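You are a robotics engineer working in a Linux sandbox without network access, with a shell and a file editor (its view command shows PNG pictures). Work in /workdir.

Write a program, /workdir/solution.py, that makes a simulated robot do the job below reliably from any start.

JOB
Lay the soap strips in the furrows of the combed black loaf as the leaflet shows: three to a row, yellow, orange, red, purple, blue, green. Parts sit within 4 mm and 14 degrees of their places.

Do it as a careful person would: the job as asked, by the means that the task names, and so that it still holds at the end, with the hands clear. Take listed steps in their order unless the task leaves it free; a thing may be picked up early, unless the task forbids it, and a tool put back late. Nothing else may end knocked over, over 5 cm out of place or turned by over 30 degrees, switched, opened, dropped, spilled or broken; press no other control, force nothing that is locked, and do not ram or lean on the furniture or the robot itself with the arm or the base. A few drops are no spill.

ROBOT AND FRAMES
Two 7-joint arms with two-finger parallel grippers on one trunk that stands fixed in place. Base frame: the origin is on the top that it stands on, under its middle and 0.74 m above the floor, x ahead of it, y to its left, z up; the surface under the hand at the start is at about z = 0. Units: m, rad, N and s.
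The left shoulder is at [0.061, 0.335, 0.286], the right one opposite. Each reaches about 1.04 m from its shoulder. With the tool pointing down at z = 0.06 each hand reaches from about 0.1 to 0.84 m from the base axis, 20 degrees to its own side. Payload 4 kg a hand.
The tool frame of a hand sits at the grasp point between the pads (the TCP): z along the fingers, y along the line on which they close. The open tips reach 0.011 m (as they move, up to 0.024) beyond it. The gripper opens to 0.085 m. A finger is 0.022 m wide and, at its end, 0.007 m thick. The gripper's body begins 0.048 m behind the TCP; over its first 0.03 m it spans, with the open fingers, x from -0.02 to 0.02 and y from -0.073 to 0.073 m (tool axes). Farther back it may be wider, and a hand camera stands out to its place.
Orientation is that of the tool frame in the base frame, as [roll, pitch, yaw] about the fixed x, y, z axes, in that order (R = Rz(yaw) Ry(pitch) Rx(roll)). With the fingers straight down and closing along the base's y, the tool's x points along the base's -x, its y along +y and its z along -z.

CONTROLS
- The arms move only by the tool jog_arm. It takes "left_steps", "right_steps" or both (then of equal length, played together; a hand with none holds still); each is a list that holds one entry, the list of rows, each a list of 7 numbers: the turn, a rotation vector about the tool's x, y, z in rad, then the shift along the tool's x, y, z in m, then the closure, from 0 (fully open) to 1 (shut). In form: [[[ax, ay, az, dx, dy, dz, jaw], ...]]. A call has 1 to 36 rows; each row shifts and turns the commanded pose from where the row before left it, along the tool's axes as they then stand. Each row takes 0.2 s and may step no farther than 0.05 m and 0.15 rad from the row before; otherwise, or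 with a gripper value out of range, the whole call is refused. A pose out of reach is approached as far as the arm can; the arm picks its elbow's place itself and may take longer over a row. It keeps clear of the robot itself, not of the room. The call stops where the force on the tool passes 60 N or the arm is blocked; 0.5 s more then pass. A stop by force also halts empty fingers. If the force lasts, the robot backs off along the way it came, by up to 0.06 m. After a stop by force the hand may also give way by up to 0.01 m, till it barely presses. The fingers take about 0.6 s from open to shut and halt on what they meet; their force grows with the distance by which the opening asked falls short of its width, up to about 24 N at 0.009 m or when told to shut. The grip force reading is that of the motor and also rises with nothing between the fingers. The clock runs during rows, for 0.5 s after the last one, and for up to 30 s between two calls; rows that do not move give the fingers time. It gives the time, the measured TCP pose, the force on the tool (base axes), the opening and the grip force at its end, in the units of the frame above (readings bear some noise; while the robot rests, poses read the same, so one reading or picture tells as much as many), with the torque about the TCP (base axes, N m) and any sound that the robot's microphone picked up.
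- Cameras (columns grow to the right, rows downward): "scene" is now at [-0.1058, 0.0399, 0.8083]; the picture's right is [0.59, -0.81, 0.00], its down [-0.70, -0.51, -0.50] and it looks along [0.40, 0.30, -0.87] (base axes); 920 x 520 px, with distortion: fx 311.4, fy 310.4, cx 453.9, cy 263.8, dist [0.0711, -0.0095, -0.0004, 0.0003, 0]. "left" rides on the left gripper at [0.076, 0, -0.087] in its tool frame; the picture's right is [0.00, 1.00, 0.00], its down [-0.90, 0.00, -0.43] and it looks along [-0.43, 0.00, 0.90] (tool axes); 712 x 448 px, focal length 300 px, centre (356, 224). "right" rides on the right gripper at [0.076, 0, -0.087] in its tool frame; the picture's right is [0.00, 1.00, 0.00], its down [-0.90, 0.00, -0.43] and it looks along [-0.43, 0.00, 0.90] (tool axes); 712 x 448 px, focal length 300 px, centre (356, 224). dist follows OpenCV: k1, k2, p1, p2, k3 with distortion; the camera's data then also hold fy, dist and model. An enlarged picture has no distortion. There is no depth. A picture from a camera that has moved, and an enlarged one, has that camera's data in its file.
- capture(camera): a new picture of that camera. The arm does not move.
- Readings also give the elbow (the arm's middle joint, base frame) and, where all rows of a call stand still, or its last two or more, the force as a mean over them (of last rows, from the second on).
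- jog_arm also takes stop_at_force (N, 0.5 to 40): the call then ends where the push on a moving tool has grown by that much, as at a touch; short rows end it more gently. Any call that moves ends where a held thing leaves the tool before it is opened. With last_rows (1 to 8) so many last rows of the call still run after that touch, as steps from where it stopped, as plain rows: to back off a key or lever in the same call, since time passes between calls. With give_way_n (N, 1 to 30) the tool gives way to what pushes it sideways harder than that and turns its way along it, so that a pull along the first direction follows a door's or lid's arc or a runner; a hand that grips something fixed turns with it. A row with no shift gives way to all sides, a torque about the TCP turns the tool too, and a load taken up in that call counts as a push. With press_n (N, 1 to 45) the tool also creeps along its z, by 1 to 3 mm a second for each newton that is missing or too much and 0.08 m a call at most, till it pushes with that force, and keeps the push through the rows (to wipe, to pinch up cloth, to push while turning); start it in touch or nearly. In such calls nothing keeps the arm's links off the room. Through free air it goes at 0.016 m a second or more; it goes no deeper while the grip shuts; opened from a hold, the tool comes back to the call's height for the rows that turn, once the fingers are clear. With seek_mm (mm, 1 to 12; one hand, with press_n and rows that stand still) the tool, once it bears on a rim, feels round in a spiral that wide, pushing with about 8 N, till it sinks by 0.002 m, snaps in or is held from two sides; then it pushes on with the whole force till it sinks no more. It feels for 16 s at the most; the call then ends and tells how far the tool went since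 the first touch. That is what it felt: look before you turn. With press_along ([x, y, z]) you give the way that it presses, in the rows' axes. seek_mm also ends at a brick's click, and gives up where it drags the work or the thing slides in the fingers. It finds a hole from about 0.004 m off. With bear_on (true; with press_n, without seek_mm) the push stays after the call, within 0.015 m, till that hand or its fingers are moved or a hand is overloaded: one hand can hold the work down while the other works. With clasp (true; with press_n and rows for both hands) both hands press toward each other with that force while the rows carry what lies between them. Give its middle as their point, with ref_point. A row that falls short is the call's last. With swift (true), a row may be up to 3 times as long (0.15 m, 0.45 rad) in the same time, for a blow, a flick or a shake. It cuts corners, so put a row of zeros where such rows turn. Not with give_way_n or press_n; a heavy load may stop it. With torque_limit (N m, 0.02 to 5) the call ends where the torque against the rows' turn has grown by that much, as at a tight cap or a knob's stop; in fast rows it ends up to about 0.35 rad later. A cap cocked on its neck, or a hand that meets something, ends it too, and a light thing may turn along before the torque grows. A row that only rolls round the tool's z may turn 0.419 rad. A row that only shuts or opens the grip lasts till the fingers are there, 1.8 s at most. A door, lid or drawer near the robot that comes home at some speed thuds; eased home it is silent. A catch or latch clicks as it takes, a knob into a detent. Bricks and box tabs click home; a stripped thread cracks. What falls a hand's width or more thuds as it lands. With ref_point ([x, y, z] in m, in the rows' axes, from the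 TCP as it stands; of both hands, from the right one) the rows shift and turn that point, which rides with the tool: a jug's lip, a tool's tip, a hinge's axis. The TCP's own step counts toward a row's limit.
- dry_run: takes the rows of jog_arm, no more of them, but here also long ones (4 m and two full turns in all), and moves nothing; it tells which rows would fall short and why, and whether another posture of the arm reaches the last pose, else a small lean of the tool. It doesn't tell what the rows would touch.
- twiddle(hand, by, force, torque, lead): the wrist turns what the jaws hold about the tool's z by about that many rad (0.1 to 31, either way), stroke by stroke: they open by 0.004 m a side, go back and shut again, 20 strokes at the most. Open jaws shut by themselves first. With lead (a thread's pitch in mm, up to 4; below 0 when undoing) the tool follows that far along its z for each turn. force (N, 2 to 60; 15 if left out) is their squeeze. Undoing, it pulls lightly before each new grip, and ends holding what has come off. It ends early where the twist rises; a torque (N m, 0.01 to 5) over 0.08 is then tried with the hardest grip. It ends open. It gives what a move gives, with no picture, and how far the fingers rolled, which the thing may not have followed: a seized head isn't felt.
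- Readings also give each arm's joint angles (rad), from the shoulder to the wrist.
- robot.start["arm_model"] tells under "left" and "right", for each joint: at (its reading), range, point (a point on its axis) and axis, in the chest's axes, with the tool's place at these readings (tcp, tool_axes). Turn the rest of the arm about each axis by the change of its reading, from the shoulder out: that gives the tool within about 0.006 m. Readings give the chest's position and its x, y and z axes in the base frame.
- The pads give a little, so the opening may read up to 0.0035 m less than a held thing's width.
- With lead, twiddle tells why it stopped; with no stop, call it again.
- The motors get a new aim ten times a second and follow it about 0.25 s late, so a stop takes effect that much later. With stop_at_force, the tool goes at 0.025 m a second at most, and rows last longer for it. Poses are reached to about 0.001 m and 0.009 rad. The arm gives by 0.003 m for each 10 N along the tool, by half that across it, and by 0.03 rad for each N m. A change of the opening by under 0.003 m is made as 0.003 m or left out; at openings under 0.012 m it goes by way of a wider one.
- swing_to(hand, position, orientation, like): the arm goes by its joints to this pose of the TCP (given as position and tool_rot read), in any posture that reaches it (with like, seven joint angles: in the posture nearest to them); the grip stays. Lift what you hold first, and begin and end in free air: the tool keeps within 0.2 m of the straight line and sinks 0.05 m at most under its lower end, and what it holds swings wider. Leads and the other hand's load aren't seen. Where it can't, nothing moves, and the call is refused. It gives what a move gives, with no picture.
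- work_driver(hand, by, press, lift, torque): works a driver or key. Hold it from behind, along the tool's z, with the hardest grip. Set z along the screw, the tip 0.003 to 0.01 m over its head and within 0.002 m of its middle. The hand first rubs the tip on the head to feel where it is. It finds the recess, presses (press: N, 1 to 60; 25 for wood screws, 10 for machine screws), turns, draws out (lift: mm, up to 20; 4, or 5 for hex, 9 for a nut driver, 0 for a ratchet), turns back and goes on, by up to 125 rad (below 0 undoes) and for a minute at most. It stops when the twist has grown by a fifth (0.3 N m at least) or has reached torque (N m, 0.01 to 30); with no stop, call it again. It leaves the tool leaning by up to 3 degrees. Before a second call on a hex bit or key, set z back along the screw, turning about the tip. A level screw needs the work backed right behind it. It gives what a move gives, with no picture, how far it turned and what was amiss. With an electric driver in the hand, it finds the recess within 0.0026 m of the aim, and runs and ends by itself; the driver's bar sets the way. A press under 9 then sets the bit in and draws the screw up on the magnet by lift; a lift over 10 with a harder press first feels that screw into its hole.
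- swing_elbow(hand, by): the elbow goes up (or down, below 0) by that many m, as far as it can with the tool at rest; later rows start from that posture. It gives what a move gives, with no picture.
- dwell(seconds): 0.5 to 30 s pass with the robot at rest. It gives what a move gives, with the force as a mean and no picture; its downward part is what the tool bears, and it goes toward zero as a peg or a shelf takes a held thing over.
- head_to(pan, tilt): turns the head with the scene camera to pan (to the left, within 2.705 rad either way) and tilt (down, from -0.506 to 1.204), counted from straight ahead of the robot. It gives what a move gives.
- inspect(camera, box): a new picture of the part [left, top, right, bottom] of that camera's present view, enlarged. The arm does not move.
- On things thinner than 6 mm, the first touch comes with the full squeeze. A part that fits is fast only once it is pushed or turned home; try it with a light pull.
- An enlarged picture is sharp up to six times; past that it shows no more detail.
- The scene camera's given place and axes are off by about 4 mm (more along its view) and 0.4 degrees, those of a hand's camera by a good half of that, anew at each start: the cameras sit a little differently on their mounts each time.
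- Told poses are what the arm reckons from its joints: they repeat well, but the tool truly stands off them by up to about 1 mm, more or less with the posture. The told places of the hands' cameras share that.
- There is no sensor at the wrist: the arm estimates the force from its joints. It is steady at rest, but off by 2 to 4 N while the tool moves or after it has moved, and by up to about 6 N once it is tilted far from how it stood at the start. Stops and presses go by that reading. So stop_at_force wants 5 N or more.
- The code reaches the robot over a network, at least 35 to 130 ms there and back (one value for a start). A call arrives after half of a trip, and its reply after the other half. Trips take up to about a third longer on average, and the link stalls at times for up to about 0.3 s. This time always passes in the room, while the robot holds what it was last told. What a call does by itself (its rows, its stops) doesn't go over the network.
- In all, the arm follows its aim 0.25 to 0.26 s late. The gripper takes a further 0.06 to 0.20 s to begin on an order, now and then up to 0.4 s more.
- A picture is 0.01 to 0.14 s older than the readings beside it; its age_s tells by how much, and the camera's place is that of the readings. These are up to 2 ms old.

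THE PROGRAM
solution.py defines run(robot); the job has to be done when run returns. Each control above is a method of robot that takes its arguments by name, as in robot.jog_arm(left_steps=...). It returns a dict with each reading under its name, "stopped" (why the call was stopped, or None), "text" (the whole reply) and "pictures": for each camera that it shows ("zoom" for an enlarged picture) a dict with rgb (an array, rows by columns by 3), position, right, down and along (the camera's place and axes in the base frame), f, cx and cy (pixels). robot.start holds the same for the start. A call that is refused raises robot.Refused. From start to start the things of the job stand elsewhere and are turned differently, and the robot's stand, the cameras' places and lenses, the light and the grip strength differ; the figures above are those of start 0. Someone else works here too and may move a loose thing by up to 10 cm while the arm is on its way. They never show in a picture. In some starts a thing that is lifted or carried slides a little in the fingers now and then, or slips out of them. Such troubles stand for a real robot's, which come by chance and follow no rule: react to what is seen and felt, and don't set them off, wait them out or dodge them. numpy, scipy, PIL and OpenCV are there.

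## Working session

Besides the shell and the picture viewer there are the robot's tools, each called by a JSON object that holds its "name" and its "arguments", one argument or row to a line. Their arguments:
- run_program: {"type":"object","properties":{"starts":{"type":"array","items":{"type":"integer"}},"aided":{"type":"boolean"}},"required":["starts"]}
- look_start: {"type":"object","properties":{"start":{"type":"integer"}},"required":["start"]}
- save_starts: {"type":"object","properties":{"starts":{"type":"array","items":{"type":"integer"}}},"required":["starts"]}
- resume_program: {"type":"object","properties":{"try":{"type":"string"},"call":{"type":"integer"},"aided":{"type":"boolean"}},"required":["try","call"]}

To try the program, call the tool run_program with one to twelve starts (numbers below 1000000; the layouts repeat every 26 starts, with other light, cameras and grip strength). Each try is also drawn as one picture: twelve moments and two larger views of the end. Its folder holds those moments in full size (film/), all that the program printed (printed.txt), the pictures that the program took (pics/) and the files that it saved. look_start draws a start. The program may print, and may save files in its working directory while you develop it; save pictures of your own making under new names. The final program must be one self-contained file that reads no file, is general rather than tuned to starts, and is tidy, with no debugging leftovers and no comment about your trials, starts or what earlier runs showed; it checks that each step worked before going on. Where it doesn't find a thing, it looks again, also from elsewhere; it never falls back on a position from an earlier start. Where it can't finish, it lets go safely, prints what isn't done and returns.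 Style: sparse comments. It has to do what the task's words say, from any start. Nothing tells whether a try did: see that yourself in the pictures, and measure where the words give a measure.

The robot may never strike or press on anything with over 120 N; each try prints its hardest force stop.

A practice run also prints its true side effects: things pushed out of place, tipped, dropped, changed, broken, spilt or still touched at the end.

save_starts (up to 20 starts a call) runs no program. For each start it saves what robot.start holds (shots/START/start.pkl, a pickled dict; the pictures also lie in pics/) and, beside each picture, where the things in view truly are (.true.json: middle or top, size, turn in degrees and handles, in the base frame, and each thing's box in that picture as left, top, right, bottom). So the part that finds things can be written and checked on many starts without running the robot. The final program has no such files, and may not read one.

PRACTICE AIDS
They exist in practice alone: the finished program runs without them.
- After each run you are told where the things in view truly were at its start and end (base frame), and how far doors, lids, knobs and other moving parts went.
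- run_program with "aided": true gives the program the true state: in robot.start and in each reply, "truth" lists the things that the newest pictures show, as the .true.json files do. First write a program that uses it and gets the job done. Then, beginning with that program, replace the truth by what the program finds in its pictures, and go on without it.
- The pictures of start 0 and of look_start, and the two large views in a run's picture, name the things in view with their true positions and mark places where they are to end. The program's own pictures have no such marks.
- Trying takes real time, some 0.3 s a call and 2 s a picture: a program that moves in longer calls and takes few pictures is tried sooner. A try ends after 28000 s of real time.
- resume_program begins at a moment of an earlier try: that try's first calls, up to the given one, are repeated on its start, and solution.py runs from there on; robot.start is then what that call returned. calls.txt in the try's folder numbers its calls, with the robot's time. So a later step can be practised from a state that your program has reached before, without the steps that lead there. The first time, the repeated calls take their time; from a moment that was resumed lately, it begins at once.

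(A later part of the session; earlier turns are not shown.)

```bash
cd /workdir && cat src/b_vision.py
```

```text
# ---------------------------------------------------------------- pictures

def correction(mount):
    return frame(*mount[:3], *mount[3:6])


def camera_pose(picture):
    T = frame(*picture['position'])
    T[:3, :3] = Rotation.from_matrix(np.array([picture[k] for k in ('right', 'down', 'along')]).T).as_matrix()
    return T


class View:
    """A picture with its camera. A hand camera's told place is corrected by mount."""

    def __init__(self, picture, tool=np.eye(4), mount=np.zeros(6), opening=None):
        self.rgb = np.asarray(picture['rgb']).astype(np.float32)
        self.height, self.width = self.rgb.shape[:2]
        self.focal = np.array([picture['f'], picture.get('fy', picture['f'])])
        self.middle = np.array([picture['cx'], picture['cy']]) - 0.5
        self.dist = picture.get('dist')
        self.tool, self.on_tool = tool, inv(tool) @ camera_pose(picture)
        self.remount(mount)
        self.hand = np.zeros((self.height, self.width), np.uint8)
        if opening is not None:
            self.draw_hand(opening)

    def remount(self, mount):
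        self.T = self.tool @ CAMERA @ correction(mount) @ inv(CAMERA) @ self.on_tool
        self.eye = self.T[:3, 3]

    def project(self, points):
        local = (points - self.eye) @ self.T[:3, :3]
        flat = local[..., :2] / np.maximum(local[..., 2:], 1e-3)
        if self.dist is not None:
            r2 = (flat ** 2).sum(-1, keepdims=True).clip(0, 4)
            flat = flat * (1 + self.dist[0] * r2 + self.dist[1] * r2 ** 2 + self.dist[4] * r2 ** 3)
        return flat * self.focal + self.middle

    def on_plane(self, pixels, z):
        flat = (pixels - self.middle) / self.focal
        rays = np.concatenate([flat, np.ones_like(flat[..., :1])], -1) @ self.T[:3, :3].T
        return self.eye + rays * (self.eye[2] - z) / np.maximum(-rays[..., 2:], 0.02)

    def sample(self, image, pose, xs, ys, z):
        """An image's values over a grid in a frame, one row for each x."""
        x, y = np.meshgrid(xs, ys, indexing='ij')
        pixels = self.project(apply(pose, np.stack([x, y, np.full_like(x, z)], -1)))
        return map_coordinates(image.astype(np.float32), pixels[..., ::-1].transpose(2, 0, 1), order=1)

    def silhouette(self, points, grow=0):
        mask = np.zeros_like(self.hand)
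        corners = np.round(self.project(points).clip(-3000, 3000)).astype(np.int32)
        cv2.fillConvexPoly(mask, cv2.convexHull(corners), 1)
        return cv2.dilate(mask, np.ones((2 * grow + 1,) * 2, np.uint8)) > 0

    def draw_hand(self, opening):
        sections = finger_sections(opening)[:-1]
        for a, b, side in zip([*sections[:-1]] * 2, [*sections[1:]] * 2, np.repeat((-1, 1), 5)):
            corners = [(sx * s[0], side * y, s[3]) for s in (a, b) for sx in (-1, 1) for y in s[1:3]]
            self.hand |= self.silhouette(apply(self.tool, corners), 4)
        self.hand |= self.silhouette(apply(self.tool, rectangle((0.02, 0.07), (-0.05, -0.08))), 4)

    def shows(self, points, solids=(), border=6, pad=0.001):
        u, v = np.round(self.project(points).clip(-1, 5000)).astype(int).T
        inside = (u >= border) & (u < self.width - border) & (v >= border) & (v < self.height - border)
        inside[inside] = self.hand[v[inside], u[inside]] == 0
        for s in solids:
            inside &= ~s.blocks(self.eye, points - self.eye, pad)
        return inside

    def hidden(self, solids, z):
        """Pixels where the plane at height z is covered by the hand or a solid."""
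        u, v = np.meshgrid(np.arange(0.5, self.width, 2), np.arange(0.5, self.height, 2))
        rays = (self.on_plane(np.stack([u, v], -1), z) - self.eye).astype(np.float32)
        mask = np.linalg.norm(rays, axis=-1) > 0.75
        for s in solids:
            mask[~mask] = s.blocks(self.eye, rays[~mask], 0.003)
        mask = cv2.resize(mask.astype(np.uint8), (self.width, self.height), interpolation=cv2.INTER_NEAREST)
        mask[[0, -1]] = mask[:, [0, -1]] = 1
        return (mask | self.hand) > 0

    def cast(self):
        """The colour of grey things in this picture."""
        pixels = self.rgb[::4, ::4].reshape(-1, 3)
        top, low = pixels.max(1), pixels.min(1)
        grey = pixels[(top > 70) & (top < 235) & (top - low < 0.3 * top)]
        return np.median(grey / grey.mean(1, keepdims=True), 0) if len(grey) > 200 else np.ones(3)

    def balance(self, cast):
        hsv = cv2.cvtColor((self.rgb / cast).astype(np.float32), cv2.COLOR_RGB2HSV)
        self.hue, self.value = (hsv[..., 0] + 40) % 360 - 40, hsv[..., 2]
        self.saturation = np.minimum(hsv[..., 1], cv2.cvtColor(self.rgb, cv2.COLOR_RGB2HSV)[..., 1] + 0.03)

    def mask(self, colour=None):
        low, high = COLOURS.get(colour, (-40, 320))
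        mask = (self.hue > low - 5) & (self.hue < high + 5) & (self.saturation > 0.27)
        mask &= self.saturation * self.value > 14
        return cv2.medianBlur(mask.astype(np.uint8), 3) > 0

    def glazed(self, colour):
        """The mask with the highlights inside it filled."""
        mask, size = self.mask(colour), 1 + 2 * int(0.003 * self.focal[0] / (self.eye[2] - RIM_Z))
        closed = cv2.morphologyEx(mask.astype(np.uint8), cv2.MORPH_CLOSE, np.ones((size, size))) > 0
        return mask | closed & (self.value > 150) & (self.saturation < 0.4)

    def chroma(self, colour):
        return self.mask(colour) * self.saturation * self.value


def spot_mould(view, centre, reach, yaws):
    """Best match of a crimson ring round something that is not bare bench: score, pose."""
    step = 0.002
    xs, ys = (np.arange(c - r - 0.17, c + r + 0.17, step) for c, r in zip(centre, reach))
    points = np.stack([*np.meshgrid(xs, ys, indexing='ij'), np.full((len(xs), len(ys)), RIM_Z)], -1)
    u, v = view.project(points).astype(np.float32).transpose(2, 0, 1)
    top = cv2.remap(view.rgb / view.cast().astype(np.float32), u, v, cv2.INTER_LINEAR) + 4
    r, g, b = top.transpose(2, 0, 1)
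    known = top.max(2) > 4.5
    crimson = (np.clip(((r - g) / r - 0.25) / 0.25, 0, 1) * (b > 0.9 * g)).astype(np.float32)
    filling = (known & (crimson < 0.3) & ((top.max(2) < 90) | (top.min(2) < 0.6 * top.max(2)))).astype(np.float32)
    x, y = np.meshgrid(*[np.arange(-85, 86) * step] * 2, indexing='ij')
    best = (-np.inf, None)
    for yaw in yaws:
        a, c = np.abs(x * np.cos(yaw) + y * np.sin(yaw)), np.abs(y * np.cos(yaw) - x * np.sin(yaw))
        beyond = np.maximum(a - RIM_OUTER[0], c - RIM_OUTER[1])
        ring, inside, outside = (m / m.sum() for m in (
            (beyond < 0) & (beyond > -0.007), beyond < -0.012, (beyond > 0.001) & (beyond < 0.006)))
        score = cv2.filter2D(crimson, -1, ring - inside - 0.5 * outside) + cv2.filter2D(filling, -1, inside)
        score = score[85:-85, 85:-85]
        i, j = np.unravel_index(score.argmax(), score.shape)
        if score[i, j] > best[0]:
            best = (score[i, j], frame(xs[i + 85], ys[j + 85], yaw=yaw))
    return best


def rim_samples():
    points, normals = [], []
    for (a, b), outward in ((RIM_OUTER, 1), (RIM_INNER, -1)):
        for s in (-1, 1):
            points += [(s * a, y, RIM_Z) for y in np.linspace(-0.14, 0.14, 60)]
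            points += [(x, s * b, RIM_Z) for x in np.linspace(-0.038, 0.038, 30)]
            normals += [(s * outward, 0, 0)] * 60 + [(0, s * outward, 0)] * 30
    return np.array(points), np.array(normals, float)


RIM_POINTS, RIM_NORMALS = rim_samples()


def rim_edges(view, mould, window):
    """Look for the rim's edges where they stand free against what lies below."""
    points, normals = apply(mould, RIM_POINTS), RIM_NORMALS @ mould[:3, :3].T
    sight = view.eye - points
    which = np.flatnonzero(view.shows(points, handle_solids(mould), 10) & ((sight * normals).sum(1) < 0)
                           & (np.linalg.norm(sight, axis=1) < 2.2 * sight[:, 2]))
    points, normals = points[which], normals[which]
    pixels = view.project(points)
    along = view.project(points + 0.001 * np.cross([0, 0, 1], normals)) - pixels
    across = along[:, ::-1] * [1, -1] / np.linalg.norm(along, axis=1, keepdims=True)
    span = ((view.project(points + window * normals) - pixels) * across).sum(1, keepdims=True)
    across, span = across * np.sign(span), np.maximum(np.abs(span), 2.5)
    trial = pixels[:, None] + (span * np.linspace(-1, 1, 81))[..., None] * across[:, None]
    redness = cv2.GaussianBlur(view.rgb[..., 0] - view.rgb[..., 1], (0, 0), 0.7)
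    inner, outer = (map_coordinates(redness, (trial + k * across[:, None])[..., ::-1].transpose(2, 0, 1), order=1)
                    for k in (-1, 1))
    drop = inner - outer
    at = drop.argmax(1)
    found = (drop.max(1, initial=0) > 12) & (at > 0) & (at < 80)
    return SimpleNamespace(points=RIM_POINTS[which][found], pixels=trial[np.arange(len(at)), at][found],
                           across=across[found], expected=which, found=which[found])


def fit_rim(views, mould, mount=None, windows=(0.005, 0.002)):
    """Refine the mould's pose, and the camera's mount if given, on the rim's edges.

    Returns the pose, the mount, and for the long sides and the ends: how many edge points should show,
    and the share of them that agree.
    """
    x = np.zeros(3) if mount is None else np.r_[0, 0, 0, mount]
    spread = np.array([0.01, 0.01, 0.03] + [0.003] * 3 + [0.004] * 3)[:len(x)]

    def placed(x):
        for view in views if mount is not None else ():
            view.remount(x[3:])
        return mould @ frame(x[0], x[1], yaw=x[2])

    def misses(x):
        pose = placed(x)
        return np.concatenate([((v.project(apply(pose, e.points)) - e.pixels) * e.across).sum(1)
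                               for v, e in zip(views, edges)] + [x / spread])

    for window in windows:
        pose = placed(x)
        edges = [rim_edges(view, pose, window) for view in views]
        x = least_squares(misses, x, loss='cauchy', f_scale=0.6, x_scale=1e-3).x
    agreeing = np.concatenate([e.found for e in edges])[np.abs(misses(x)[:-len(x)]) < 1.3]
    showing = np.concatenate([e.expected for e in edges])
    expected, agree = (np.abs(RIM_NORMALS[i, :2]).sum(0) for i in (showing, agreeing))
    return placed(x), x[3:], expected, agree / np.maximum(expected, 1)


class Outline:
    """The extremes of a mask in many directions; those that touch hidden pixels are only bounds."""

    def __init__(self, view, mask, hidden, pose):
        self.view, self.mask, self.hidden = view, mask, hidden
        edge = np.vstack(cv2.findContours(mask.astype(np.uint8), cv2.RETR_EXTERNAL, cv2.CHAIN_APPROX_NONE)[0])[:, 0]
        cut = cv2.dilate(hidden.astype(np.uint8), np.ones((5, 5), np.uint8))[edge[:, 1], edge[:, 0]] > 0
        ends = view.project(apply(pose, SPINE[[0, -1]]))
        angles = np.arctan2(*(ends[1] - ends[0])[::-1]) + deg(
            np.add.outer((0, 180), (-12, 0, 12, 30, 55, 75, 84, 90, 96, 105, 125, 150)).ravel())
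        self.ways = np.stack([np.cos(angles), np.sin(angles)])
        extent = edge @ self.ways
        self.bound = extent[cut].max(0, initial=-np.inf) > extent.max(0) - 1
        self.extent = extent.max(0) + 0.5
        self.scale = np.linalg.norm(pose[:3, 3] - view.eye) / view.focal[0]

    def misses(self, pose, grow):
        over = ((self.view.project(apply(pose, SHAPE)) @ self.ways).max(0) + grow - self.extent) * self.scale
        return np.where(self.bound, np.minimum(over, 0), over)


def fit_strip(outlines, start):
    """Fit a strip to its outlines: level at the given height from one, freely from several."""
    prior = np.array([0.0006, 0.003, 0.003, 0.003, 0.003, 0.0003])[:4 if len(outlines) == 1 else 6]

    def placed(x):
        _, along, across, yaw, z, pitch = np.r_[x, 0, 0][:6]
        return start @ frame(along, across, z, yaw, pitch)

    def misses(x):
        return np.concatenate([o.misses(placed(x), x[0]) for o in outlines] + [x * prior])

    fit = least_squares(misses, 0 * prior, loss='soft_l1', f_scale=0.001,
                        x_scale=(1, 1e-3, 1e-3, 0.02, 1e-3, 0.02)[:len(prior)])
    pose, first = placed(fit.x), outlines[0]
    model = first.view.silhouette(apply(pose, SHAPE))
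    shown = (model & ~first.hidden).sum()
    error = np.sqrt((fit.fun[:-len(prior)] ** 2).sum() / max(sum((~o.bound).sum() for o in outlines), 1))
    return SimpleNamespace(pose=pose, error=error, scale=first.scale, ends=(~first.bound[[1, 13]]).sum(),
                           shown=shown / max(model.sum(), 1), filled=(model & first.mask).sum() / max(shown, 1))


def strip_ends(view, colour, pose):
    """How far a strip's two ends stand off along its axis, the +x end first; nan where none shows."""
    chroma, pixels = view.chroma(colour), view.project(apply(pose, SHAPE))
    axis = np.diff(view.project(apply(pose, SPINE[[0, -1]])), axis=0)[0]
    steps, offsets = np.arange(-0.018, 0.02, 0.0002), []
    for sign in (1, -1):
        x, _, z = SHAPE[np.argmax(sign * pixels @ axis)]
        # the colour fades a millimetre short of the rounded end
        band = view.sample(chroma, pose, x + sign * (steps - 0.001), np.linspace(-0.0055, 0.0055, 15), z)
        profile = np.percentile(band, 80, axis=1)
        inside = profile > np.maximum(0.55 * maximum_filter1d(profile, 21, origin=10), 4)
        offsets.append(sign * min(steps[:-1][inside[:-1] & ~inside[1:]], key=abs, default=np.nan))
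    return np.array(offsets)


def slide(view, colour, pose):
    """How far a strip lies along its axis from this pose; nan if its ends do not tell."""
    ends = strip_ends(view, colour, pose)
    if abs(ends[0] - ends[1]) < 0.003:
        return ends.mean()
    return 0.0 if (abs(ends) < 0.002).any() else np.nan


def covers(view, colour, pose):
    band = view.sample(view.glazed(colour), pose, np.linspace(-0.04, 0.04, 41), np.linspace(-0.004, 0.004, 9), 0.011)
    return band.mean() > 0.55


def posture(view, colour, pose):
    """Which way up a strip lies, from an enlarged picture taken from above.

    Its top is lumpy and its underside flat. So when it leans or lies on its side it looks wider,
    with one wavy and one straight edge, and upside down its upper face is not dappled.
    """
    xs, ys = np.arange(-0.04, 0.04, 0.00025), np.arange(-0.013, 0.013, 0.0001)
    chroma = view.sample(view.chroma(colour), pose, xs, ys, HEIGHT / 2)
    inside = chroma > 0.3 * median_filter(chroma[:, abs(ys) < 0.007].max(1), 21)[:, None]
    inside = cv2.morphologyEx(inside.astype(np.uint8), cv2.MORPH_OPEN, np.ones((5, 5)))
    edges = np.array([gaussian_filter(median_filter(ys[::s][inside[:, ::s].argmax(1)], 9), 3) for s in (1, -1)])
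    waves = np.array([np.abs(e - np.polyval(np.polyfit(xs, e, 1), xs)).mean() for e in edges]) + 1e-6
    face = np.log(30 + view.sample(view.rgb.min(2), pose, xs, np.arange(-0.004, 0.004, 0.00025), 0.013))
    dapple = np.percentile(np.abs(gaussian_filter(face, (3, 8)) - gaussian_filter(face, 8)), 75)
    lopsided, width = waves.max() / waves.min(), np.median(edges[1] - edges[0])
    rolled = lopsided > 2.8 or lopsided > 1.6 and width > 0.0128
    return SimpleNamespace(rolled=rolled, upright=not rolled and dapple > 0.023, on_side=lopsided > 2.8,
                           aside=edges.mean(), top=np.sign(waves[1] - waves[0] + 1e-9) * pose[:3, 1])


def blobs(view, colour, mask):
    joined = cv2.morphologyEx(mask.astype(np.uint8), cv2.MORPH_CLOSE, np.ones((3, 3), np.uint8))
    _, labels, stats, _ = cv2.connectedComponentsWithStats(joined)
    low, high = COLOURS[colour]
    for label in np.flatnonzero(stats[1:, cv2.CC_STAT_AREA] > 40) + 1:
        blob = (labels == label) & mask
        if low < np.median(view.hue[blob]) <= high:
            yield blob


def footprint(view, blob, z):
    """Rough pose, length and width of what a blob shows, if that lies at height z."""
    flat = view.on_plane(np.argwhere(blob)[:, ::-1].astype(float), z + HEIGHT / 2)[:, :2]
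    middle, sides, angle = cv2.minAreaRect(flat.astype(np.float32) * 1000)
    yaw = deg(angle if sides[0] > sides[1] else angle + 90)
    return frame(middle[0] / 1000, middle[1] / 1000, z, yaw), max(sides) / 1000, min(sides) / 1000


def find_strips(view, hidden, tumbled=()):
    """Strips on the bench. Those of the tumbled colours may lean on something, and so fit less well."""
    found, coloured = [], view.mask()
    for colour in COLOURS:
        mask = view.mask(colour)
        covered = hidden | (cv2.morphologyEx((coloured & ~mask).astype(np.uint8), cv2.MORPH_OPEN, np.ones((5, 5))) > 0)
        for blob in blobs(view, colour, mask & ~hidden):
            rough, length, width = footprint(view, blob, 0)
            if not (0.028 < length < 0.135 and 0.006 < width < 0.045):
                continue
            fit = fit_strip([Outline(view, blob, covered, rough)], rough)
            allowed = (0.0025 if colour in tumbled else 0.0012) + 1.2 * fit.scale
            if fit.error < allowed and fit.filled > 0.5 and fit.ends:
                fit.colour, fit.whole = colour, fit.ends == 2 and fit.shown > 0.85
                found.append(fit)
    return found


def find_astray(views, colour, mould, seats):
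    """The pose of a strip that lies on the loaf or its rim, apart from those in the given seats."""
    outlines, rough = [], None
    for view in views:
        hidden = view.hand > 0
        for seat in seats:
            hidden |= view.silhouette(apply(seat, SHAPE), 2)
        for z in (FLOOR_Z, RIM_Z) if colour == 'red' else ():   # the mould is nearly red too
            hidden |= ~view.silhouette(apply(mould, rectangle(np.subtract(RIM_INNER, 0.0015), z)))
        mask = view.glazed(colour) & ~hidden & view.silhouette(apply(mould, rectangle((0.09, 0.19), (0.09, 0.12))))
        loaf = view.silhouette(apply(mould, rectangle(RIM_OUTER, (RIM_Z, 0.115))))
        speck = 1 + 2 * int(0.0028 * view.focal[0] / (view.eye[2] - RIM_Z))
        mask = cv2.morphologyEx(cv2.morphologyEx(mask.astype(np.uint8), cv2.MORPH_CLOSE, np.ones((3, 3))),
                                cv2.MORPH_OPEN, np.ones((speck, speck))) > 0
        blob = max(blobs(view, colour, mask), key=lambda blob: (blob & loaf).sum(), default=mask & False)
        if not (blob & loaf).any() or footprint(view, blob, RIM_Z)[1] < 0.028:
            return None
        rough = footprint(view, blob, FLOOR_Z + 0.004)[0] if rough is None else rough
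        outlines.append(Outline(view, blob, hidden, rough))
    fit = fit_strip(outlines, rough)
    return fit.pose if fit.pose[2, 3] > 0.07 and fit.error < 0.006 else None
```

```bash
cd /workdir && cat src/c_arm.py && sed -n 1,330p src/d_job.py
```

```text
# ---------------------------------------------------------------- arms

# Ways to get across: least height, share of the way drawn back toward the shoulder first, whether the arm is tucked in.
ROUTES = ((0, 0, 0), (0.17, 0, 0), (0.21, 0, 0), (0.19, 0.2, 0), (0.27, 0, 0), (0.27, 0.3, 0),
          (0.27, 0, 1), (0.36, 0, 0), (0.36, 0.3, 1), (0.36, 0, 1))


class Arm:
    def __init__(self, robot, side):
        self.robot, self.side = robot, side
        start, model = robot.start, robot.start['arm_model'][side]
        chest = np.eye(4)
        chest[:3] = np.array([*start['chest axes'], start['chest position']]).T
        self.zero, self.pivots = np.array(model['at']), apply(chest, model['point'])
        axes = np.array(model['axis']) @ chest[:3, :3].T
        self.axes = axes / np.linalg.norm(axes, axis=1, keepdims=True)
        self.tool = np.eye(4)
        self.tool[:3, :3] = Rotation.from_matrix(chest[:3, :3] @ np.array(model['tool_axes']).T).as_matrix()
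        self.tool[:3, 3] = apply(chest, [model['tcp']])[0]
        self.base = self.pivots[0, :2]
        self.column = Solid(frame(*self.base), 0, 0, 0, 0, 0, 0.29, 0.048)
        self.read(start)
        self.camera = inv(self.pose) @ camera_pose(start['pictures'][side])
        self.opening = min(self.width, SPAN)
        self.mount, self.cast, self.calibrated = np.zeros(6), None, False
        self.parked, self.held, self.load = False, None, None
        self.asides = []   # where the camera has seen held strips, across the fingers

    def read(self, reply):
        self.pose = frame(*reply[self.side + '_position'], *reply[self.side + '_tool_rot'][::-1])
        self.q = np.array(reply[self.side + '_joint angles'])
        self.width = reply[self.side + '_grip_width']
        return reply

    def forward(self, q):
        """Tool poses, joint points and joint axes for rows of joint angles."""
        R, t = np.tile(np.eye(3), (len(q), 1, 1)), np.zeros((len(q), 3))
        points, axes = [], []
        for pivot, axis, angle in zip(self.pivots, self.axes, (q - self.zero).T[..., None, None]):
            points.append(R @ pivot + t)
            axes.append(R @ axis)
            K = np.cross(np.eye(3), axis)
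            R = R @ (np.eye(3) + np.sin(angle) * K + (1 - np.cos(angle)) * K @ K)
            t = points[-1] - R @ pivot
        T = np.tile(np.eye(4), (len(q), 1, 1))
        T[:, :3, :3], T[:, :3, 3] = R, t
        return T @ self.tool, np.stack(points, 1), np.stack(axes, 1)

    def solve(self, poses, seed=None, slack=0.0):
        """Elbow-up joint angles for the poses, and whether they keep off the limits."""
        if seed is None:
            wrist = poses[:, :2, 3] - 0.31 * poses[:, :2, 2] - self.base
            q = np.tile([0, 0.5, 0, 1.5, 0, 1.1, 0], (len(poses), 1))
            q[:, 0] = np.arctan2(wrist[:, 1], wrist[:, 0]) * self.axes[0, 2]
        else:
            q = np.array(np.broadcast_to(seed, (len(poses), 7)))
        free, miss = [0, 1, 3, 4, 5, 6], np.ones(len(poses))
        for _ in range(20):
            rest = np.flatnonzero(miss > 1e-4)
            if not len(rest):
                break
            T, points, axes = self.forward(q[rest])
            error = np.c_[poses[rest, :3, 3] - T[:, :3, 3],
                          0.3 * turns(poses[rest, :3, :3] @ T[:, :3, :3].swapaxes(1, 2))]
            J = np.concatenate([np.cross(axes, T[:, None, :3, 3] - points), 0.3 * axes], 2)[:, free]
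            step = np.linalg.solve(J @ J.swapaxes(1, 2) + 1e-5 * np.eye(6), J @ error[..., None])[..., 0]
            q[np.ix_(rest, free)] += step / np.maximum(1, np.abs(step).max(1, keepdims=True) / 0.6)
            miss[rest] = np.linalg.norm(error, axis=1)
        if seed is None:
            q = (q + np.pi) % (2 * np.pi) - np.pi
        return q, (miss < 1e-3) & ((q + slack > (-2.7, -1, -1, 0.35, -2.0, 0.2, -3.4))
                                   & (q - slack < (2.7, 1.7, 1, 2.47, 2.0, 1.98, 3.4))).all(1)

    def room(self, poses, solids, opening, load=None, q=None):
        """Clearance of the hand, of a strip in it, and, given joint angles, of the links."""
        least = hand_room(poses, solids, opening, load)
        return least if q is None else np.minimum(least, clearance(self.links(q)[:, 2:], 0.052, solids))

    def links(self, q):
        """Points along the upper arm and the forearm."""
        joints = self.forward(q)[1]
        return np.stack([joints[:, a] + t * (joints[:, b] - joints[:, a])
                         for a, b, ts in ((1, 3, (0, 0.3, 0.6, 0.8)), (3, 5, np.linspace(0, 1, 7))) for t in ts], 1)

    def body(self, radius=0.055):
        shoulder, elbow, wrist = self.forward(self.q[None])[1][0, [1, 3, 5]]
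        return [capsule(shoulder, elbow, radius), capsule(elbow, wrist, radius),
                capsule(wrist, apply(self.pose, [(0, 0, -0.11)])[0], radius),
                Solid(self.pose, -0.025, 0.1, -0.065, 0.065, -0.18, -0.05),
                Solid(self.pose, -0.05, 0.05, -0.03, 0.03, -0.05, 0.03)]

    def effort(self, q, start=None):
        return (np.abs(q - (self.q if start is None else start)) * (1.5, 1.5, 0, 1, 1, 1, 1)).max(-1)

    def across(self, a, b, stops, via):
        """A dense path from a to b and its joint angles: through the joints' stops, or by the corners in via."""
        q = np.concatenate([np.linspace(q0, q1, 150 + int(np.abs(q1 - q0).max() / 0.006))
                            for q0, q1 in zip(stops, stops[1:])])
        path, t = self.forward(q)[0], np.linspace(0, 1, len(q))
        path = shifted(path, np.outer(1 - t, (a - path[0])[:3, 3]) + np.outer(t, (b - path[-1])[:3, 3]))
        if via is not None:
            corners = np.array([a[:3, 3], *[(x, y, max(a[2, 3], b[2, 3])) for x, y, _ in via], b[:3, 3]])
            run = np.r_[0, np.cumsum(np.linalg.norm(np.diff(corners, axis=0), axis=1))]
            path[:, :3, 3] = np.transpose([np.interp(t * run[-1], run, c) for c in corners.T])
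        path[0], path[-1] = a, b
        return path, q

    def route(self, goal, q_goal, solids, via=None):
        """Legs of free ways to the goal: straight up, across, straight down."""
        opening = max(self.opening, self.width)
        needed = min(self.room(np.stack([self.pose, goal]), solids, opening, self.held).min() - 0.002, 0.006)
        inward = np.r_[self.base - self.pose[:2, 3], 0]
        for height, back, tuck in ROUTES if via is None else ROUTES[:3]:
            a, b = (raised(T, max(0, height - T[2, 3])) for T in (self.pose, goal))
            a = shifted(a, back * inward)
            (qa, qb), solved = self.solve(np.stack([a, b]), np.stack([self.q, q_goal]), np.inf)
            tucked = [np.array([q[0], 0.15, 0, 1.9, 0, 1.09, q[6]]) for q in (qa, qb)] * tuck
            path, q = self.across(a, b, [qa, *tucked, qb], via)
            some = thinned(path, 0.012, 0.08)
            q, solved = (q[some], solved) if via is None else self.solve(path[some], q[some], 0.05)
            if not solved.all() or self.room(path[some], solids, opening, self.held, q).min() < 0.018:
                continue
            legs = [line(self.pose, a), path, line(b, goal)]
            if all(self.room(leg[::3], solids, opening, self.held).min() >= needed for leg in legs[::2]):
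                yield [leg for leg in legs if leg is path or len(leg) > 2]

    def rows(self, legs, step, turn):
        jaw = float(np.clip(1 - self.opening / SPAN, 0, 1))
        rows, last = [], self.pose
        for leg in legs:
            for pose in leg[thinned(leg, step, turn)[1:]]:
                change, last = inv(last) @ pose, pose
                rows.append([*map(float, turns(change[:3, :3])), *map(float, change[:3, 3]), jaw])
            rows.append([0.0] * 6 + [jaw])
        return rows

    def can(self, legs):
        for coarse in (1, 1.5, 2, 3, 5, 8):
            rows = self.rows(legs, 0.04 * coarse, 0.125 * coarse)
            if len(rows) <= 36:
                try:
                    return 'fall short' not in self.robot.dry_run(**{self.side + '_steps': [rows]})['text']
                except self.robot.Refused:
                    break
        return False

    def jog(self, rows, **options):
        self.parked = False
        for i in range(0, len(rows), 36):
            reply = self.read(self.robot.jog_arm(**{self.side + '_steps': [rows[i:i + 36]]}, **options))
            if reply['stopped']:
                raise Trouble(f'{self.side} arm {reply["stopped"]}')
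            if self.held is not None and self.width < 0.006:
                raise Trouble(f'the strip has slipped from the {self.side} hand')

    def follow(self, legs, step=0.04, **options):
        self.jog(self.rows(legs, step, 0.125), **options)
        if np.linalg.norm((self.pose - legs[-1][-1])[:3, 3]) > 0.004:
            self.grip(self.opening)
        if np.linalg.norm((self.pose - legs[-1][-1])[:3, 3]) > 0.008:
            raise Trouble(f'{self.side} arm fell short')

    def move(self, goal, step=0.025, **options):
        self.follow([line(self.pose, goal)], step, **options)

    def settle(self, goal, within=0.0006):
        for _ in range(3):
            if np.abs((self.pose - goal)[:3, 3]).max() < within:
                break
            self.move(goal)

    def grip(self, opening):
        self.opening = opening
        self.jog(self.rows([self.pose[None]] * 2, 1, 1))

    def close_up(self, view, points):
        pixels = view.project(points)
        size = (view.width, view.height)
        return self.view([*(pixels.min(0) - 8).clip(0, size), *(pixels.max(0) + 8).clip(0, size)])

    def view(self, box=None):
        if box is None:
            picture = self.robot.capture(camera=self.side)['pictures'][self.side]
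            self.pose = camera_pose(picture) @ inv(self.camera)
        else:
            picture = self.robot.inspect(camera=self.side, box=[int(b) for b in box])['pictures']['zoom']
        view = View(picture, self.pose, self.mount, self.width)
        if self.cast is None:
            self.cast = view.cast()
        view.balance(self.cast)
        return view


# ---------------------------------------------------------------- the job

AROUND = deg(np.arange(0, 360, 30))
ALONG = (0, -0.02, 0.02, -0.036, 0.036)   # where to touch a strip, from its middle


def tool_at(tips):
    """Tool poses, fingers down, from frames at the fingertips."""
    return tips @ DOWN @ frame(z=-TIP)


def overhead(pose):
    """Where a hand hovers to look at a strip on the loaf."""
    return tool_at(frame(*pose[:2, 3], pose[2, 3] + 0.1, heading(pose))) @ frame(-0.028)


def dipped(held):
    """The tool's pose over a seat for letting go of a strip.

    The tips just clear the strips beside it. A strip that is held near one end has its other end dipped
    into the furrow, which keeps it from rolling as it drops.
    """
    x, _, z = apply(inv(held), [(0, 0, TIP)])[0]
    clear = HEIGHT + 0.0011
    dip = np.arcsin((clear - z - 0.001) / (LENGTH / 2 + abs(x) - 0.009)) if abs(x) > 0.018 else 0.0
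    pose = frame(pitch=-np.sign(x) * dip) @ inv(held)
    return raised(pose, clear - apply(pose, rectangle((0.009, 0), TIP))[:, 2].min())


def grip_table(offsets, pitches, rolls, best=0.0):
    """Grips in a strip's frame, the strip as it then sits in the tool, and what each costs."""
    offset, pitch, roll, flip = grid(offsets, deg(pitches), deg(rolls), (0, np.pi))
    z = np.maximum(GRIP_Z, 0.003 + 0.009 * np.sin(abs(pitch)) + (OPEN / 2 + 0.0076) * np.sin(abs(roll)))
    grips, level = (tool_at(frame(offset, 0, z, pitch=pitch, roll=r) @ frame(yaw=flip)) for r in (roll, 0))
    return grips, inv(level), 50 * abs(offset * np.cos(flip) - best) + 3 * abs(pitch) + 6 * abs(roll)


def press_table(yaw):
    """The shut fingertips on a strip's top, in its frame: poses, no way of their own, costs."""
    at, aside, yaw, lean = grid(ALONG, (0, -0.004, 0.004), AROUND + yaw, deg((0, -2.5, 2.5, 7, -7, 15, -15)))
    poses = tool_at(frame(at, aside, HEIGHT - 0.003, yaw, lean))
    return poses, np.zeros((len(at), 3)), 3 * abs(lean) + 15 * abs(at) + 100 * abs(aside)


def push_table():
    """The shut fingertips behind a strip's end or hooked over its top: poses, the ways they push, costs."""
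    side, flip, lean, at = grid((-1, 1), (0, np.pi), deg((0, 12, 22, 32, 42)), (-0.06, 0.06, *ALONG))
    end, sin, cos = abs(at) > LENGTH / 2, np.sin(lean), np.cos(lean)
    out = np.where(end, np.interp(lean, deg((12, 32)), (0.007, 0)), -0.003 - 0.006 * cos - 0.005 * sin)
    z = np.where(end, 0.003 + 0.009 * sin, HEIGHT + 0.0018 + 0.006 * sin - 0.005 * cos)
    poses = tool_at(frame(at, side * out, z, side * np.pi / 2, lean) @ frame(yaw=flip))
    return poses, np.c_[-np.sign(at) * end, side * ~end, 0 * at], 1 + 3 * lean + 60 * abs(at) * ~end


UPRIGHT_GRIPS = grip_table((0, -0.012, 0.012, -0.022, 0.022, -0.03, 0.03), (0,), (0, -5, 5, -10, 10), best=0.03)
LEANING_GRIPS = grip_table((0, -0.016, 0.016, -0.032, 0.032), (-12, 12, -24, 24, -36, 36, -48, 48), (0, -8, 8))
PLAIN_GRIPS = grip_table((0,), (0,), (0,))
END_GRIPS = grip_table((0, -0.03, 0.03), (0, -24, 24, -42, 42), (0,))
RAKE_GRIPS = [np.concatenate(pair) for pair in zip(*(grip_table((-0.033 * s,), (-51 * s,), (0,)) for s in (1, -1)))]

SLOTS = list(itertools.product(range(6), range(3)))


def colour_of(slot):
    return list(COLOURS)[slot[0]]


class Strip:
    def __init__(self, colour, tumbled, pose):
        self.colour, self.tumbled, self.pose = colour, tumbled, pose
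        self.scale, self.whole = np.inf, False   # how coarsely it was seen, and whether in full
        self.stamp, self.checked, self.failures = -1, False, 0


class Job:
    def __init__(self, robot):
        self.robot = robot
        self.arms = [Arm(robot, 'left'), Arm(robot, 'right')]
        self.mould = self.bench = None
        self.strips, self.placers = [], []
        self.laid, self.askew = set(), set()   # seats that hold a strip; those of them where it could not be set right
        self.unsure = False    # whether something may lie astray on the loaf
        self.tumbled = set()   # colours whose latest strip to leave a hand may lie the wrong way up
        self.cells = self.seen = self.weights = None
        self.outlooks, self.pictures = {}, 0
        self.falls, self.strokes = [], []
        self.steps = self.setbacks = self.regrips = self.mends = 0

    @property
    def wary(self):
        """Whether a hold that cannot be measured well is still worth a new grip."""
        return self.regrips < 3

    # -- the room

    def fixtures(self, **detail):
        solids = MAST + [arm.column for arm in self.arms]
        if self.mould is None:
            return solids + [Solid(frame(), 0.1, 1, -1.2, 1.2, 0, 0.12), Solid(frame(), -1, 1, -0.68, -2, 0, 2)]
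        solids += mould_solids(self.mould, **detail) + bench_solids(self.bench)
        if self.laid:
            solids.append(Solid(self.mould, -0.043, 0.043, -0.146, 0.146, 0, FLOOR_Z + HEIGHT))
        return solids

    def solids(self, without=None):
        return self.fixtures() + [strip_solid(s.pose) for s in self.strips if s is not without]

    def seat(self, slot, mould=None):
        return (self.mould if mould is None else mould) @ frame(FURROWS[slot[0]], SEATS[slot[1]], FLOOR_Z, np.pi / 2)

    # -- getting about

    def other(self, arm):
        return self.arms[arm is self.arms[0]]

    def travel(self, arm, goal, q, then=()):
        """Take a hand to the goal, if it can get there and on through the legs in then."""
        if not self.other(arm).parked:
            self.park(self.other(arm))
        return self.go(arm, goal, q, then)

    def routes(self, arm, goal, q):
        """Ways to the goal. A strip is carried round the near side of the mould rather than over it."""
        solids = self.solids() + self.other(arm).body(0.03)
        if arm.held is not None:
            u, v, _ = apply(inv(self.mould), [arm.pose[:3, 3], goal[:3, 3]]).T
            wide = np.where(abs(v) < 0.16, v, np.copysign(np.maximum(abs(v), 0.235), v))
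            corners = np.c_[(-0.115, -0.115), wide, (0, 0)][(u > -0.09) & (v.min() < 0.2 and v.max() > -0.2)]
            yield from arm.route(goal, q, solids, apply(self.mould, corners))
        yield from arm.route(goal, q, solids)

    def go(self, arm, goal, q, then=()):
        for legs in itertools.islice(self.routes(arm, goal, q), 6):
            if arm.can(legs + list(then)):
                arm.follow(legs)
                return True
        return False

    def park(self, arm):
        x, out, z, yaw = grid((0.16, 0.26), (0.46, 0.34, 0.22), (0.33, 0.4), AROUND)
        poses = frame(x, arm.base[1] + out * np.sign(arm.base[1]), z, yaw) @ DOWN
        q, ok = arm.solve(poses)
        ok &= arm.room(poses, self.fixtures(), SPAN, q=q) > 0.025
        order = np.argsort(arm.effort(q) + 0.3 * abs(q[:, 6]) - 8 * out + 99 * ~ok)
        if not any(self.go(arm, poses[i], q[i]) for i in order[:4]):
            with suppress(Trouble):
                arm.move(raised(arm.pose, max(0, 0.26 - arm.pose[2, 3])))
            self.swing(arm, poses[order[0]], q[order[0]])
        arm.parked = True

    def swing(self, arm, pose, q):
        try:
            arm.read(self.robot.swing_to(
                hand=arm.side, position=pose[:3, 3].tolist(), like=q.tolist(),
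                orientation=Rotation.from_matrix(pose[:3, :3]).as_euler('xyz').tolist()))
        except self.robot.Refused as refusal:
            raise Trouble(f'{arm.side} arm cannot swing: {refusal}')

    def switch_cost(self, arm):
        return 0.0 if self.other(arm).parked else 2.0

    def reluctance(self, arm):
        return not arm.calibrated, self.switch_cost(arm)

    # -- the mould

    def find_mould(self):
        picture = self.robot.start['pictures']['scene']
        for pan in (0.0, 0.6, -0.6, 0.3, None):
            score, pose = spot_mould(View(picture), (0.42, 0.0), (0.22, 0.75), deg(np.arange(-30, 31, 2)))
            if score > 1.3:
                self.mould = self.bench = pose
                break
            if pan is None:
                raise Trouble('the loaf was not found')
            for arm in self.arms:
                if not arm.parked:
                    self.park(arm)
            self.robot.head_to(pan=pan, tilt=1.05)
            picture = self.robot.capture(camera='scene')['pictures']['scene']
        corners, self.placers = np.stack([self.seat(slot) for slot in itertools.product((0, 5), (0, 2))]), []
        for arm in sorted(self.arms, key=lambda arm: np.linalg.norm(arm.base - pose[:2, 3])):
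            ok = [arm.solve(tool_at(raised(corners @ turn, z)))[1] for turn in (np.eye(4), FLIP) for z in (0.01, 0.1)]
            if np.all(np.reshape(ok, (2, 2, 4)).all(1).any(0)):
                self.placers.append(arm)
        if not self.placers:
            raise Trouble('the loaf is out of reach')
        views = self.calibrate(self.placers[0])
        self.bench = self.mould
        x, y = np.hstack([grid(np.arange(-0.45, 0.31, 0.03), np.arange(-0.57, 0.58, 0.03)),
                          grid((-0.066, 0.066), np.arange(-0.15, 0.16, 0.03)), grid((-0.03, 0, 0.03), (-0.169, 0.169))])
        cells = apply(self.bench, np.c_[x, y, np.full(len(x), 0.012)])
        free = clearance(cells[:, None], 0, self.fixtures()) > 0.008
        self.cells, self.seen = cells[free], np.zeros(free.sum(), bool)
        self.weights = np.where((np.hypot(x, y) < 0.42) & (x < 0.17) & (abs(y) < 0.37), 1, 0.1)[free]
        for view in views:
            self.take_stock(self.placers[0], view)

    def calibrate(self, arm):
        """Measure the mould and this hand's camera against each other, from several sides."""
        x, y, z, yaw = np.array([(0.0, 0.05, 0.26, -90), (-0.02, -0.08, 0.18, 90), (0.0, -0.05, 0.26, 90),
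                                 (0.02, 0.08, 0.18, -90), (-0.04, 0.0, 0.24, 180), (0.04, 0.0, 0.3, 20)]).T
        poses = self.mould @ frame(x, y, z, deg(yaw)) @ DOWN
        q, ok = arm.solve(poses)
        order = [i for i in np.argsort(q[:, 6] * -np.sign(arm.q[6] or 1)) if ok[i]]
        views = [arm.view() for i in order if self.travel(arm, poses[i], q[i])]
        if len(views) < 3:
            raise Trouble(f'the {arm.side} hand cannot look round the loaf')
        arm.cast = np.median([view.cast() for view in views], 0)
        widest = max(views, key=lambda view: view.shows(apply(self.mould, RIM_POINTS)).sum())
        _, rough = spot_mould(widest, self.mould[:2, 3], (0.025, 0.025), heading(self.mould) + deg(np.arange(-3, 4)))
        mould, mount, _, agree = fit_rim(views, rough, np.zeros(6), (0.007, 0.004, 0.002))
        if agree.min() < 0.4:
            raise Trouble('the rim of the mould could not be measured')
        self.mould, arm.mount, arm.calibrated, arm.asides = mould, mount, True, []
        for view in views:
            view.balance(arm.cast)
        return views

    def check_mould(self, arm, view):
        """The mould's pose as this picture has it; it is looked for anew if it has gone."""
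        mould, _, expected, agree = fit_rim([view], self.mould, windows=(0.004 if arm.calibrated else 0.007, 0.002))
        if ((expected >= 25) & (agree < 0.3)).any():
            self.refind_mould(arm)
            raise Trouble('the mould was not where it had been')
        return mould

    def refind_mould(self, arm):
        arm.move(raised(arm.pose, max(0, 0.24 - arm.pose[2, 3])))
        for arm in [arm] if arm.held is not None else self.placers:
            for z, yaw in ((0.33, 180), (0.33, 90), (0.33, -90), (0.33, 20)):
                pose = self.mould @ frame(z=z, yaw=deg(yaw)) @ frame(0.04) @ DOWN
                (q,), (ok,) = arm.solve(pose[None])
                if not (ok and self.travel(arm, pose, q)):
                    continue
                view = arm.view()
                yaws = heading(self.mould) + deg(np.arange(-40, 41, 2))
                _, rough = spot_mould(view, self.mould[:2, 3], (0.12, 0.12), yaws)
                mould, _, expected, agree = fit_rim([view], rough)
                if (expected > (50, 20)).all() and agree.min() > 0.45:
                    self.mould, self.outlooks = mould, {}
                    return

    # -- the strips on the bench

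    def observe(self, arm):
        view = arm.view()
        self.check_mould(arm, view)
        self.take_stock(arm, view)
        return view

    def take_stock(self, arm, view):
        """Bring the list of strips up to date with a picture."""
        self.pictures += 1
        screens = self.fixtures(wires=0) + self.other(arm).body()
        if arm.held is not None:
            screens.append(strip_solid(arm.pose @ arm.held))
        hidden = view.hidden(screens, HEIGHT / 2)
        reach = min(0.55, 2.2 * view.eye[2])   # farther off, strips are too small or hide one another
        within = np.linalg.norm(self.cells - view.eye, axis=1) < reach
        self.seen |= within & view.shows(self.cells, screens, 20, 0.007)
        for fit in sorted(find_strips(view, hidden, self.tumbled), key=lambda fit: -fit.shown):
            self.note(fit)
        for strip in list(self.strips):
            spine = apply(strip.pose, SPINE)
            distance = np.linalg.norm(spine[5] - view.eye)
            if strip.stamp != self.pictures and view.shows(spine).all() and distance < 0.5:
                place = view.silhouette(apply(strip.pose, SHAPE), 3)
                if not hidden[place].any() and (distance < reach or not view.mask(strip.colour)[place].any()):
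                    self.forget(strip)

    def note(self, fit):
        known = [s for s in self.strips if s.colour == fit.colour and apart(s.pose, fit.pose)[0] < 0.025]
        if not known:
            known = [Strip(fit.colour, fit.colour in self.tumbled, fit.pose)]
            self.strips += known
        strip = min(known, key=lambda s: apart(s.pose, fit.pose)[0])
        if strip.stamp == self.pictures:
            return
        strip.stamp = self.pictures
        changed = fit.whole and (np.array(apart(strip.pose, fit.pose)) > (0.008, 0.1)).any()
        close = fit.scale < 0.0011 and (fit.whole or strip.failures > 1 and fit.shown > 0.5)
        if changed or close or (fit.whole, -fit.scale) >= (strip.whole, -strip.scale):
            strip.pose = facing(fit.pose, strip.pose)
            strip.scale, strip.whole, strip.checked = fit.scale, fit.whole, close

    def forget(self, strip):
        self.strips.remove(strip)
        self.doubt(strip.pose, 0.16)

    def doubt(self, pose, radius):
        self.seen &= np.linalg.norm(self.cells[:, :2] - pose[:2, 3], axis=1) > radius
        self.outlooks = {}

    def outlook(self, arm, points, spacing, heights):
        """Tool poses round some points, and which of the points the camera would see from each."""
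        low, high = points[:, :2].min(0) - 0.1, points[:, :2].max(0) + 0.1
        x, y, z, yaw, pitch = grid(np.arange(low[0], high[0], spacing), np.arange(low[1], high[1], spacing),
                                   heights, deg(np.arange(0, 360, 45)) + heading(self.bench), deg((0, 25, -20)))
        poses = frame(x, y, z, yaw, pitch) @ DOWN @ frame(*-CAMERA[:3, 3])
        local = apply(inv(poses @ CAMERA), points)
        a, b, c = local.transpose(2, 0, 1)
        span = np.linalg.norm(local, axis=-1)
        shown = (abs(a) < c) & (b > -0.64 * c) & (b < 0.06 * c) & (span < np.minimum(0.53, 1.6 * z[:, None]))
        keep = np.flatnonzero(shown.any(1) & (np.hypot(x - arm.base[0], y - arm.base[1]) < 0.85))
        q, ok = arm.solve(poses[keep])
        keep, q = keep[ok], q[ok]
        i, j = np.nonzero(shown[keep])
        eyes = np.c_[x, y, z][keep][i]
        for s in self.fixtures():
            clear = ~s.blocks(eyes, points[j] - eyes, 0.008)
            i, j, eyes = i[clear], j[clear], eyes[clear]
        shown = np.zeros((len(keep), len(points)), bool)
        shown[i, j] = True
        return SimpleNamespace(arm=arm, poses=poses[keep], q=q, shown=shown, span=span[keep].mean(1))

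    def look_from_best(self, outlooks, merits):
        """The picture from the best viewpoint that can be reached; those tried are struck off."""
        merit, which, index = (np.concatenate(part) for part in zip(
            *[(m, np.full(len(m), k), np.arange(len(m))) for k, m in enumerate(merits)]))
        refusals = 0
        for n in np.argsort(-merit)[:150]:
            o, i = outlooks[which[n]], index[n]
            if merit[n] <= 0 or refusals > 10:
                break
            o.shown[i] = False
            if o.arm.room(o.poses[i, None], self.solids(), OPEN, o.arm.held, o.q[i, None])[0] > 0.025:
                o.arm.opening = OPEN if o.arm.held is None else 0.0
                if self.travel(o.arm, o.poses[i], o.q[i]):
```

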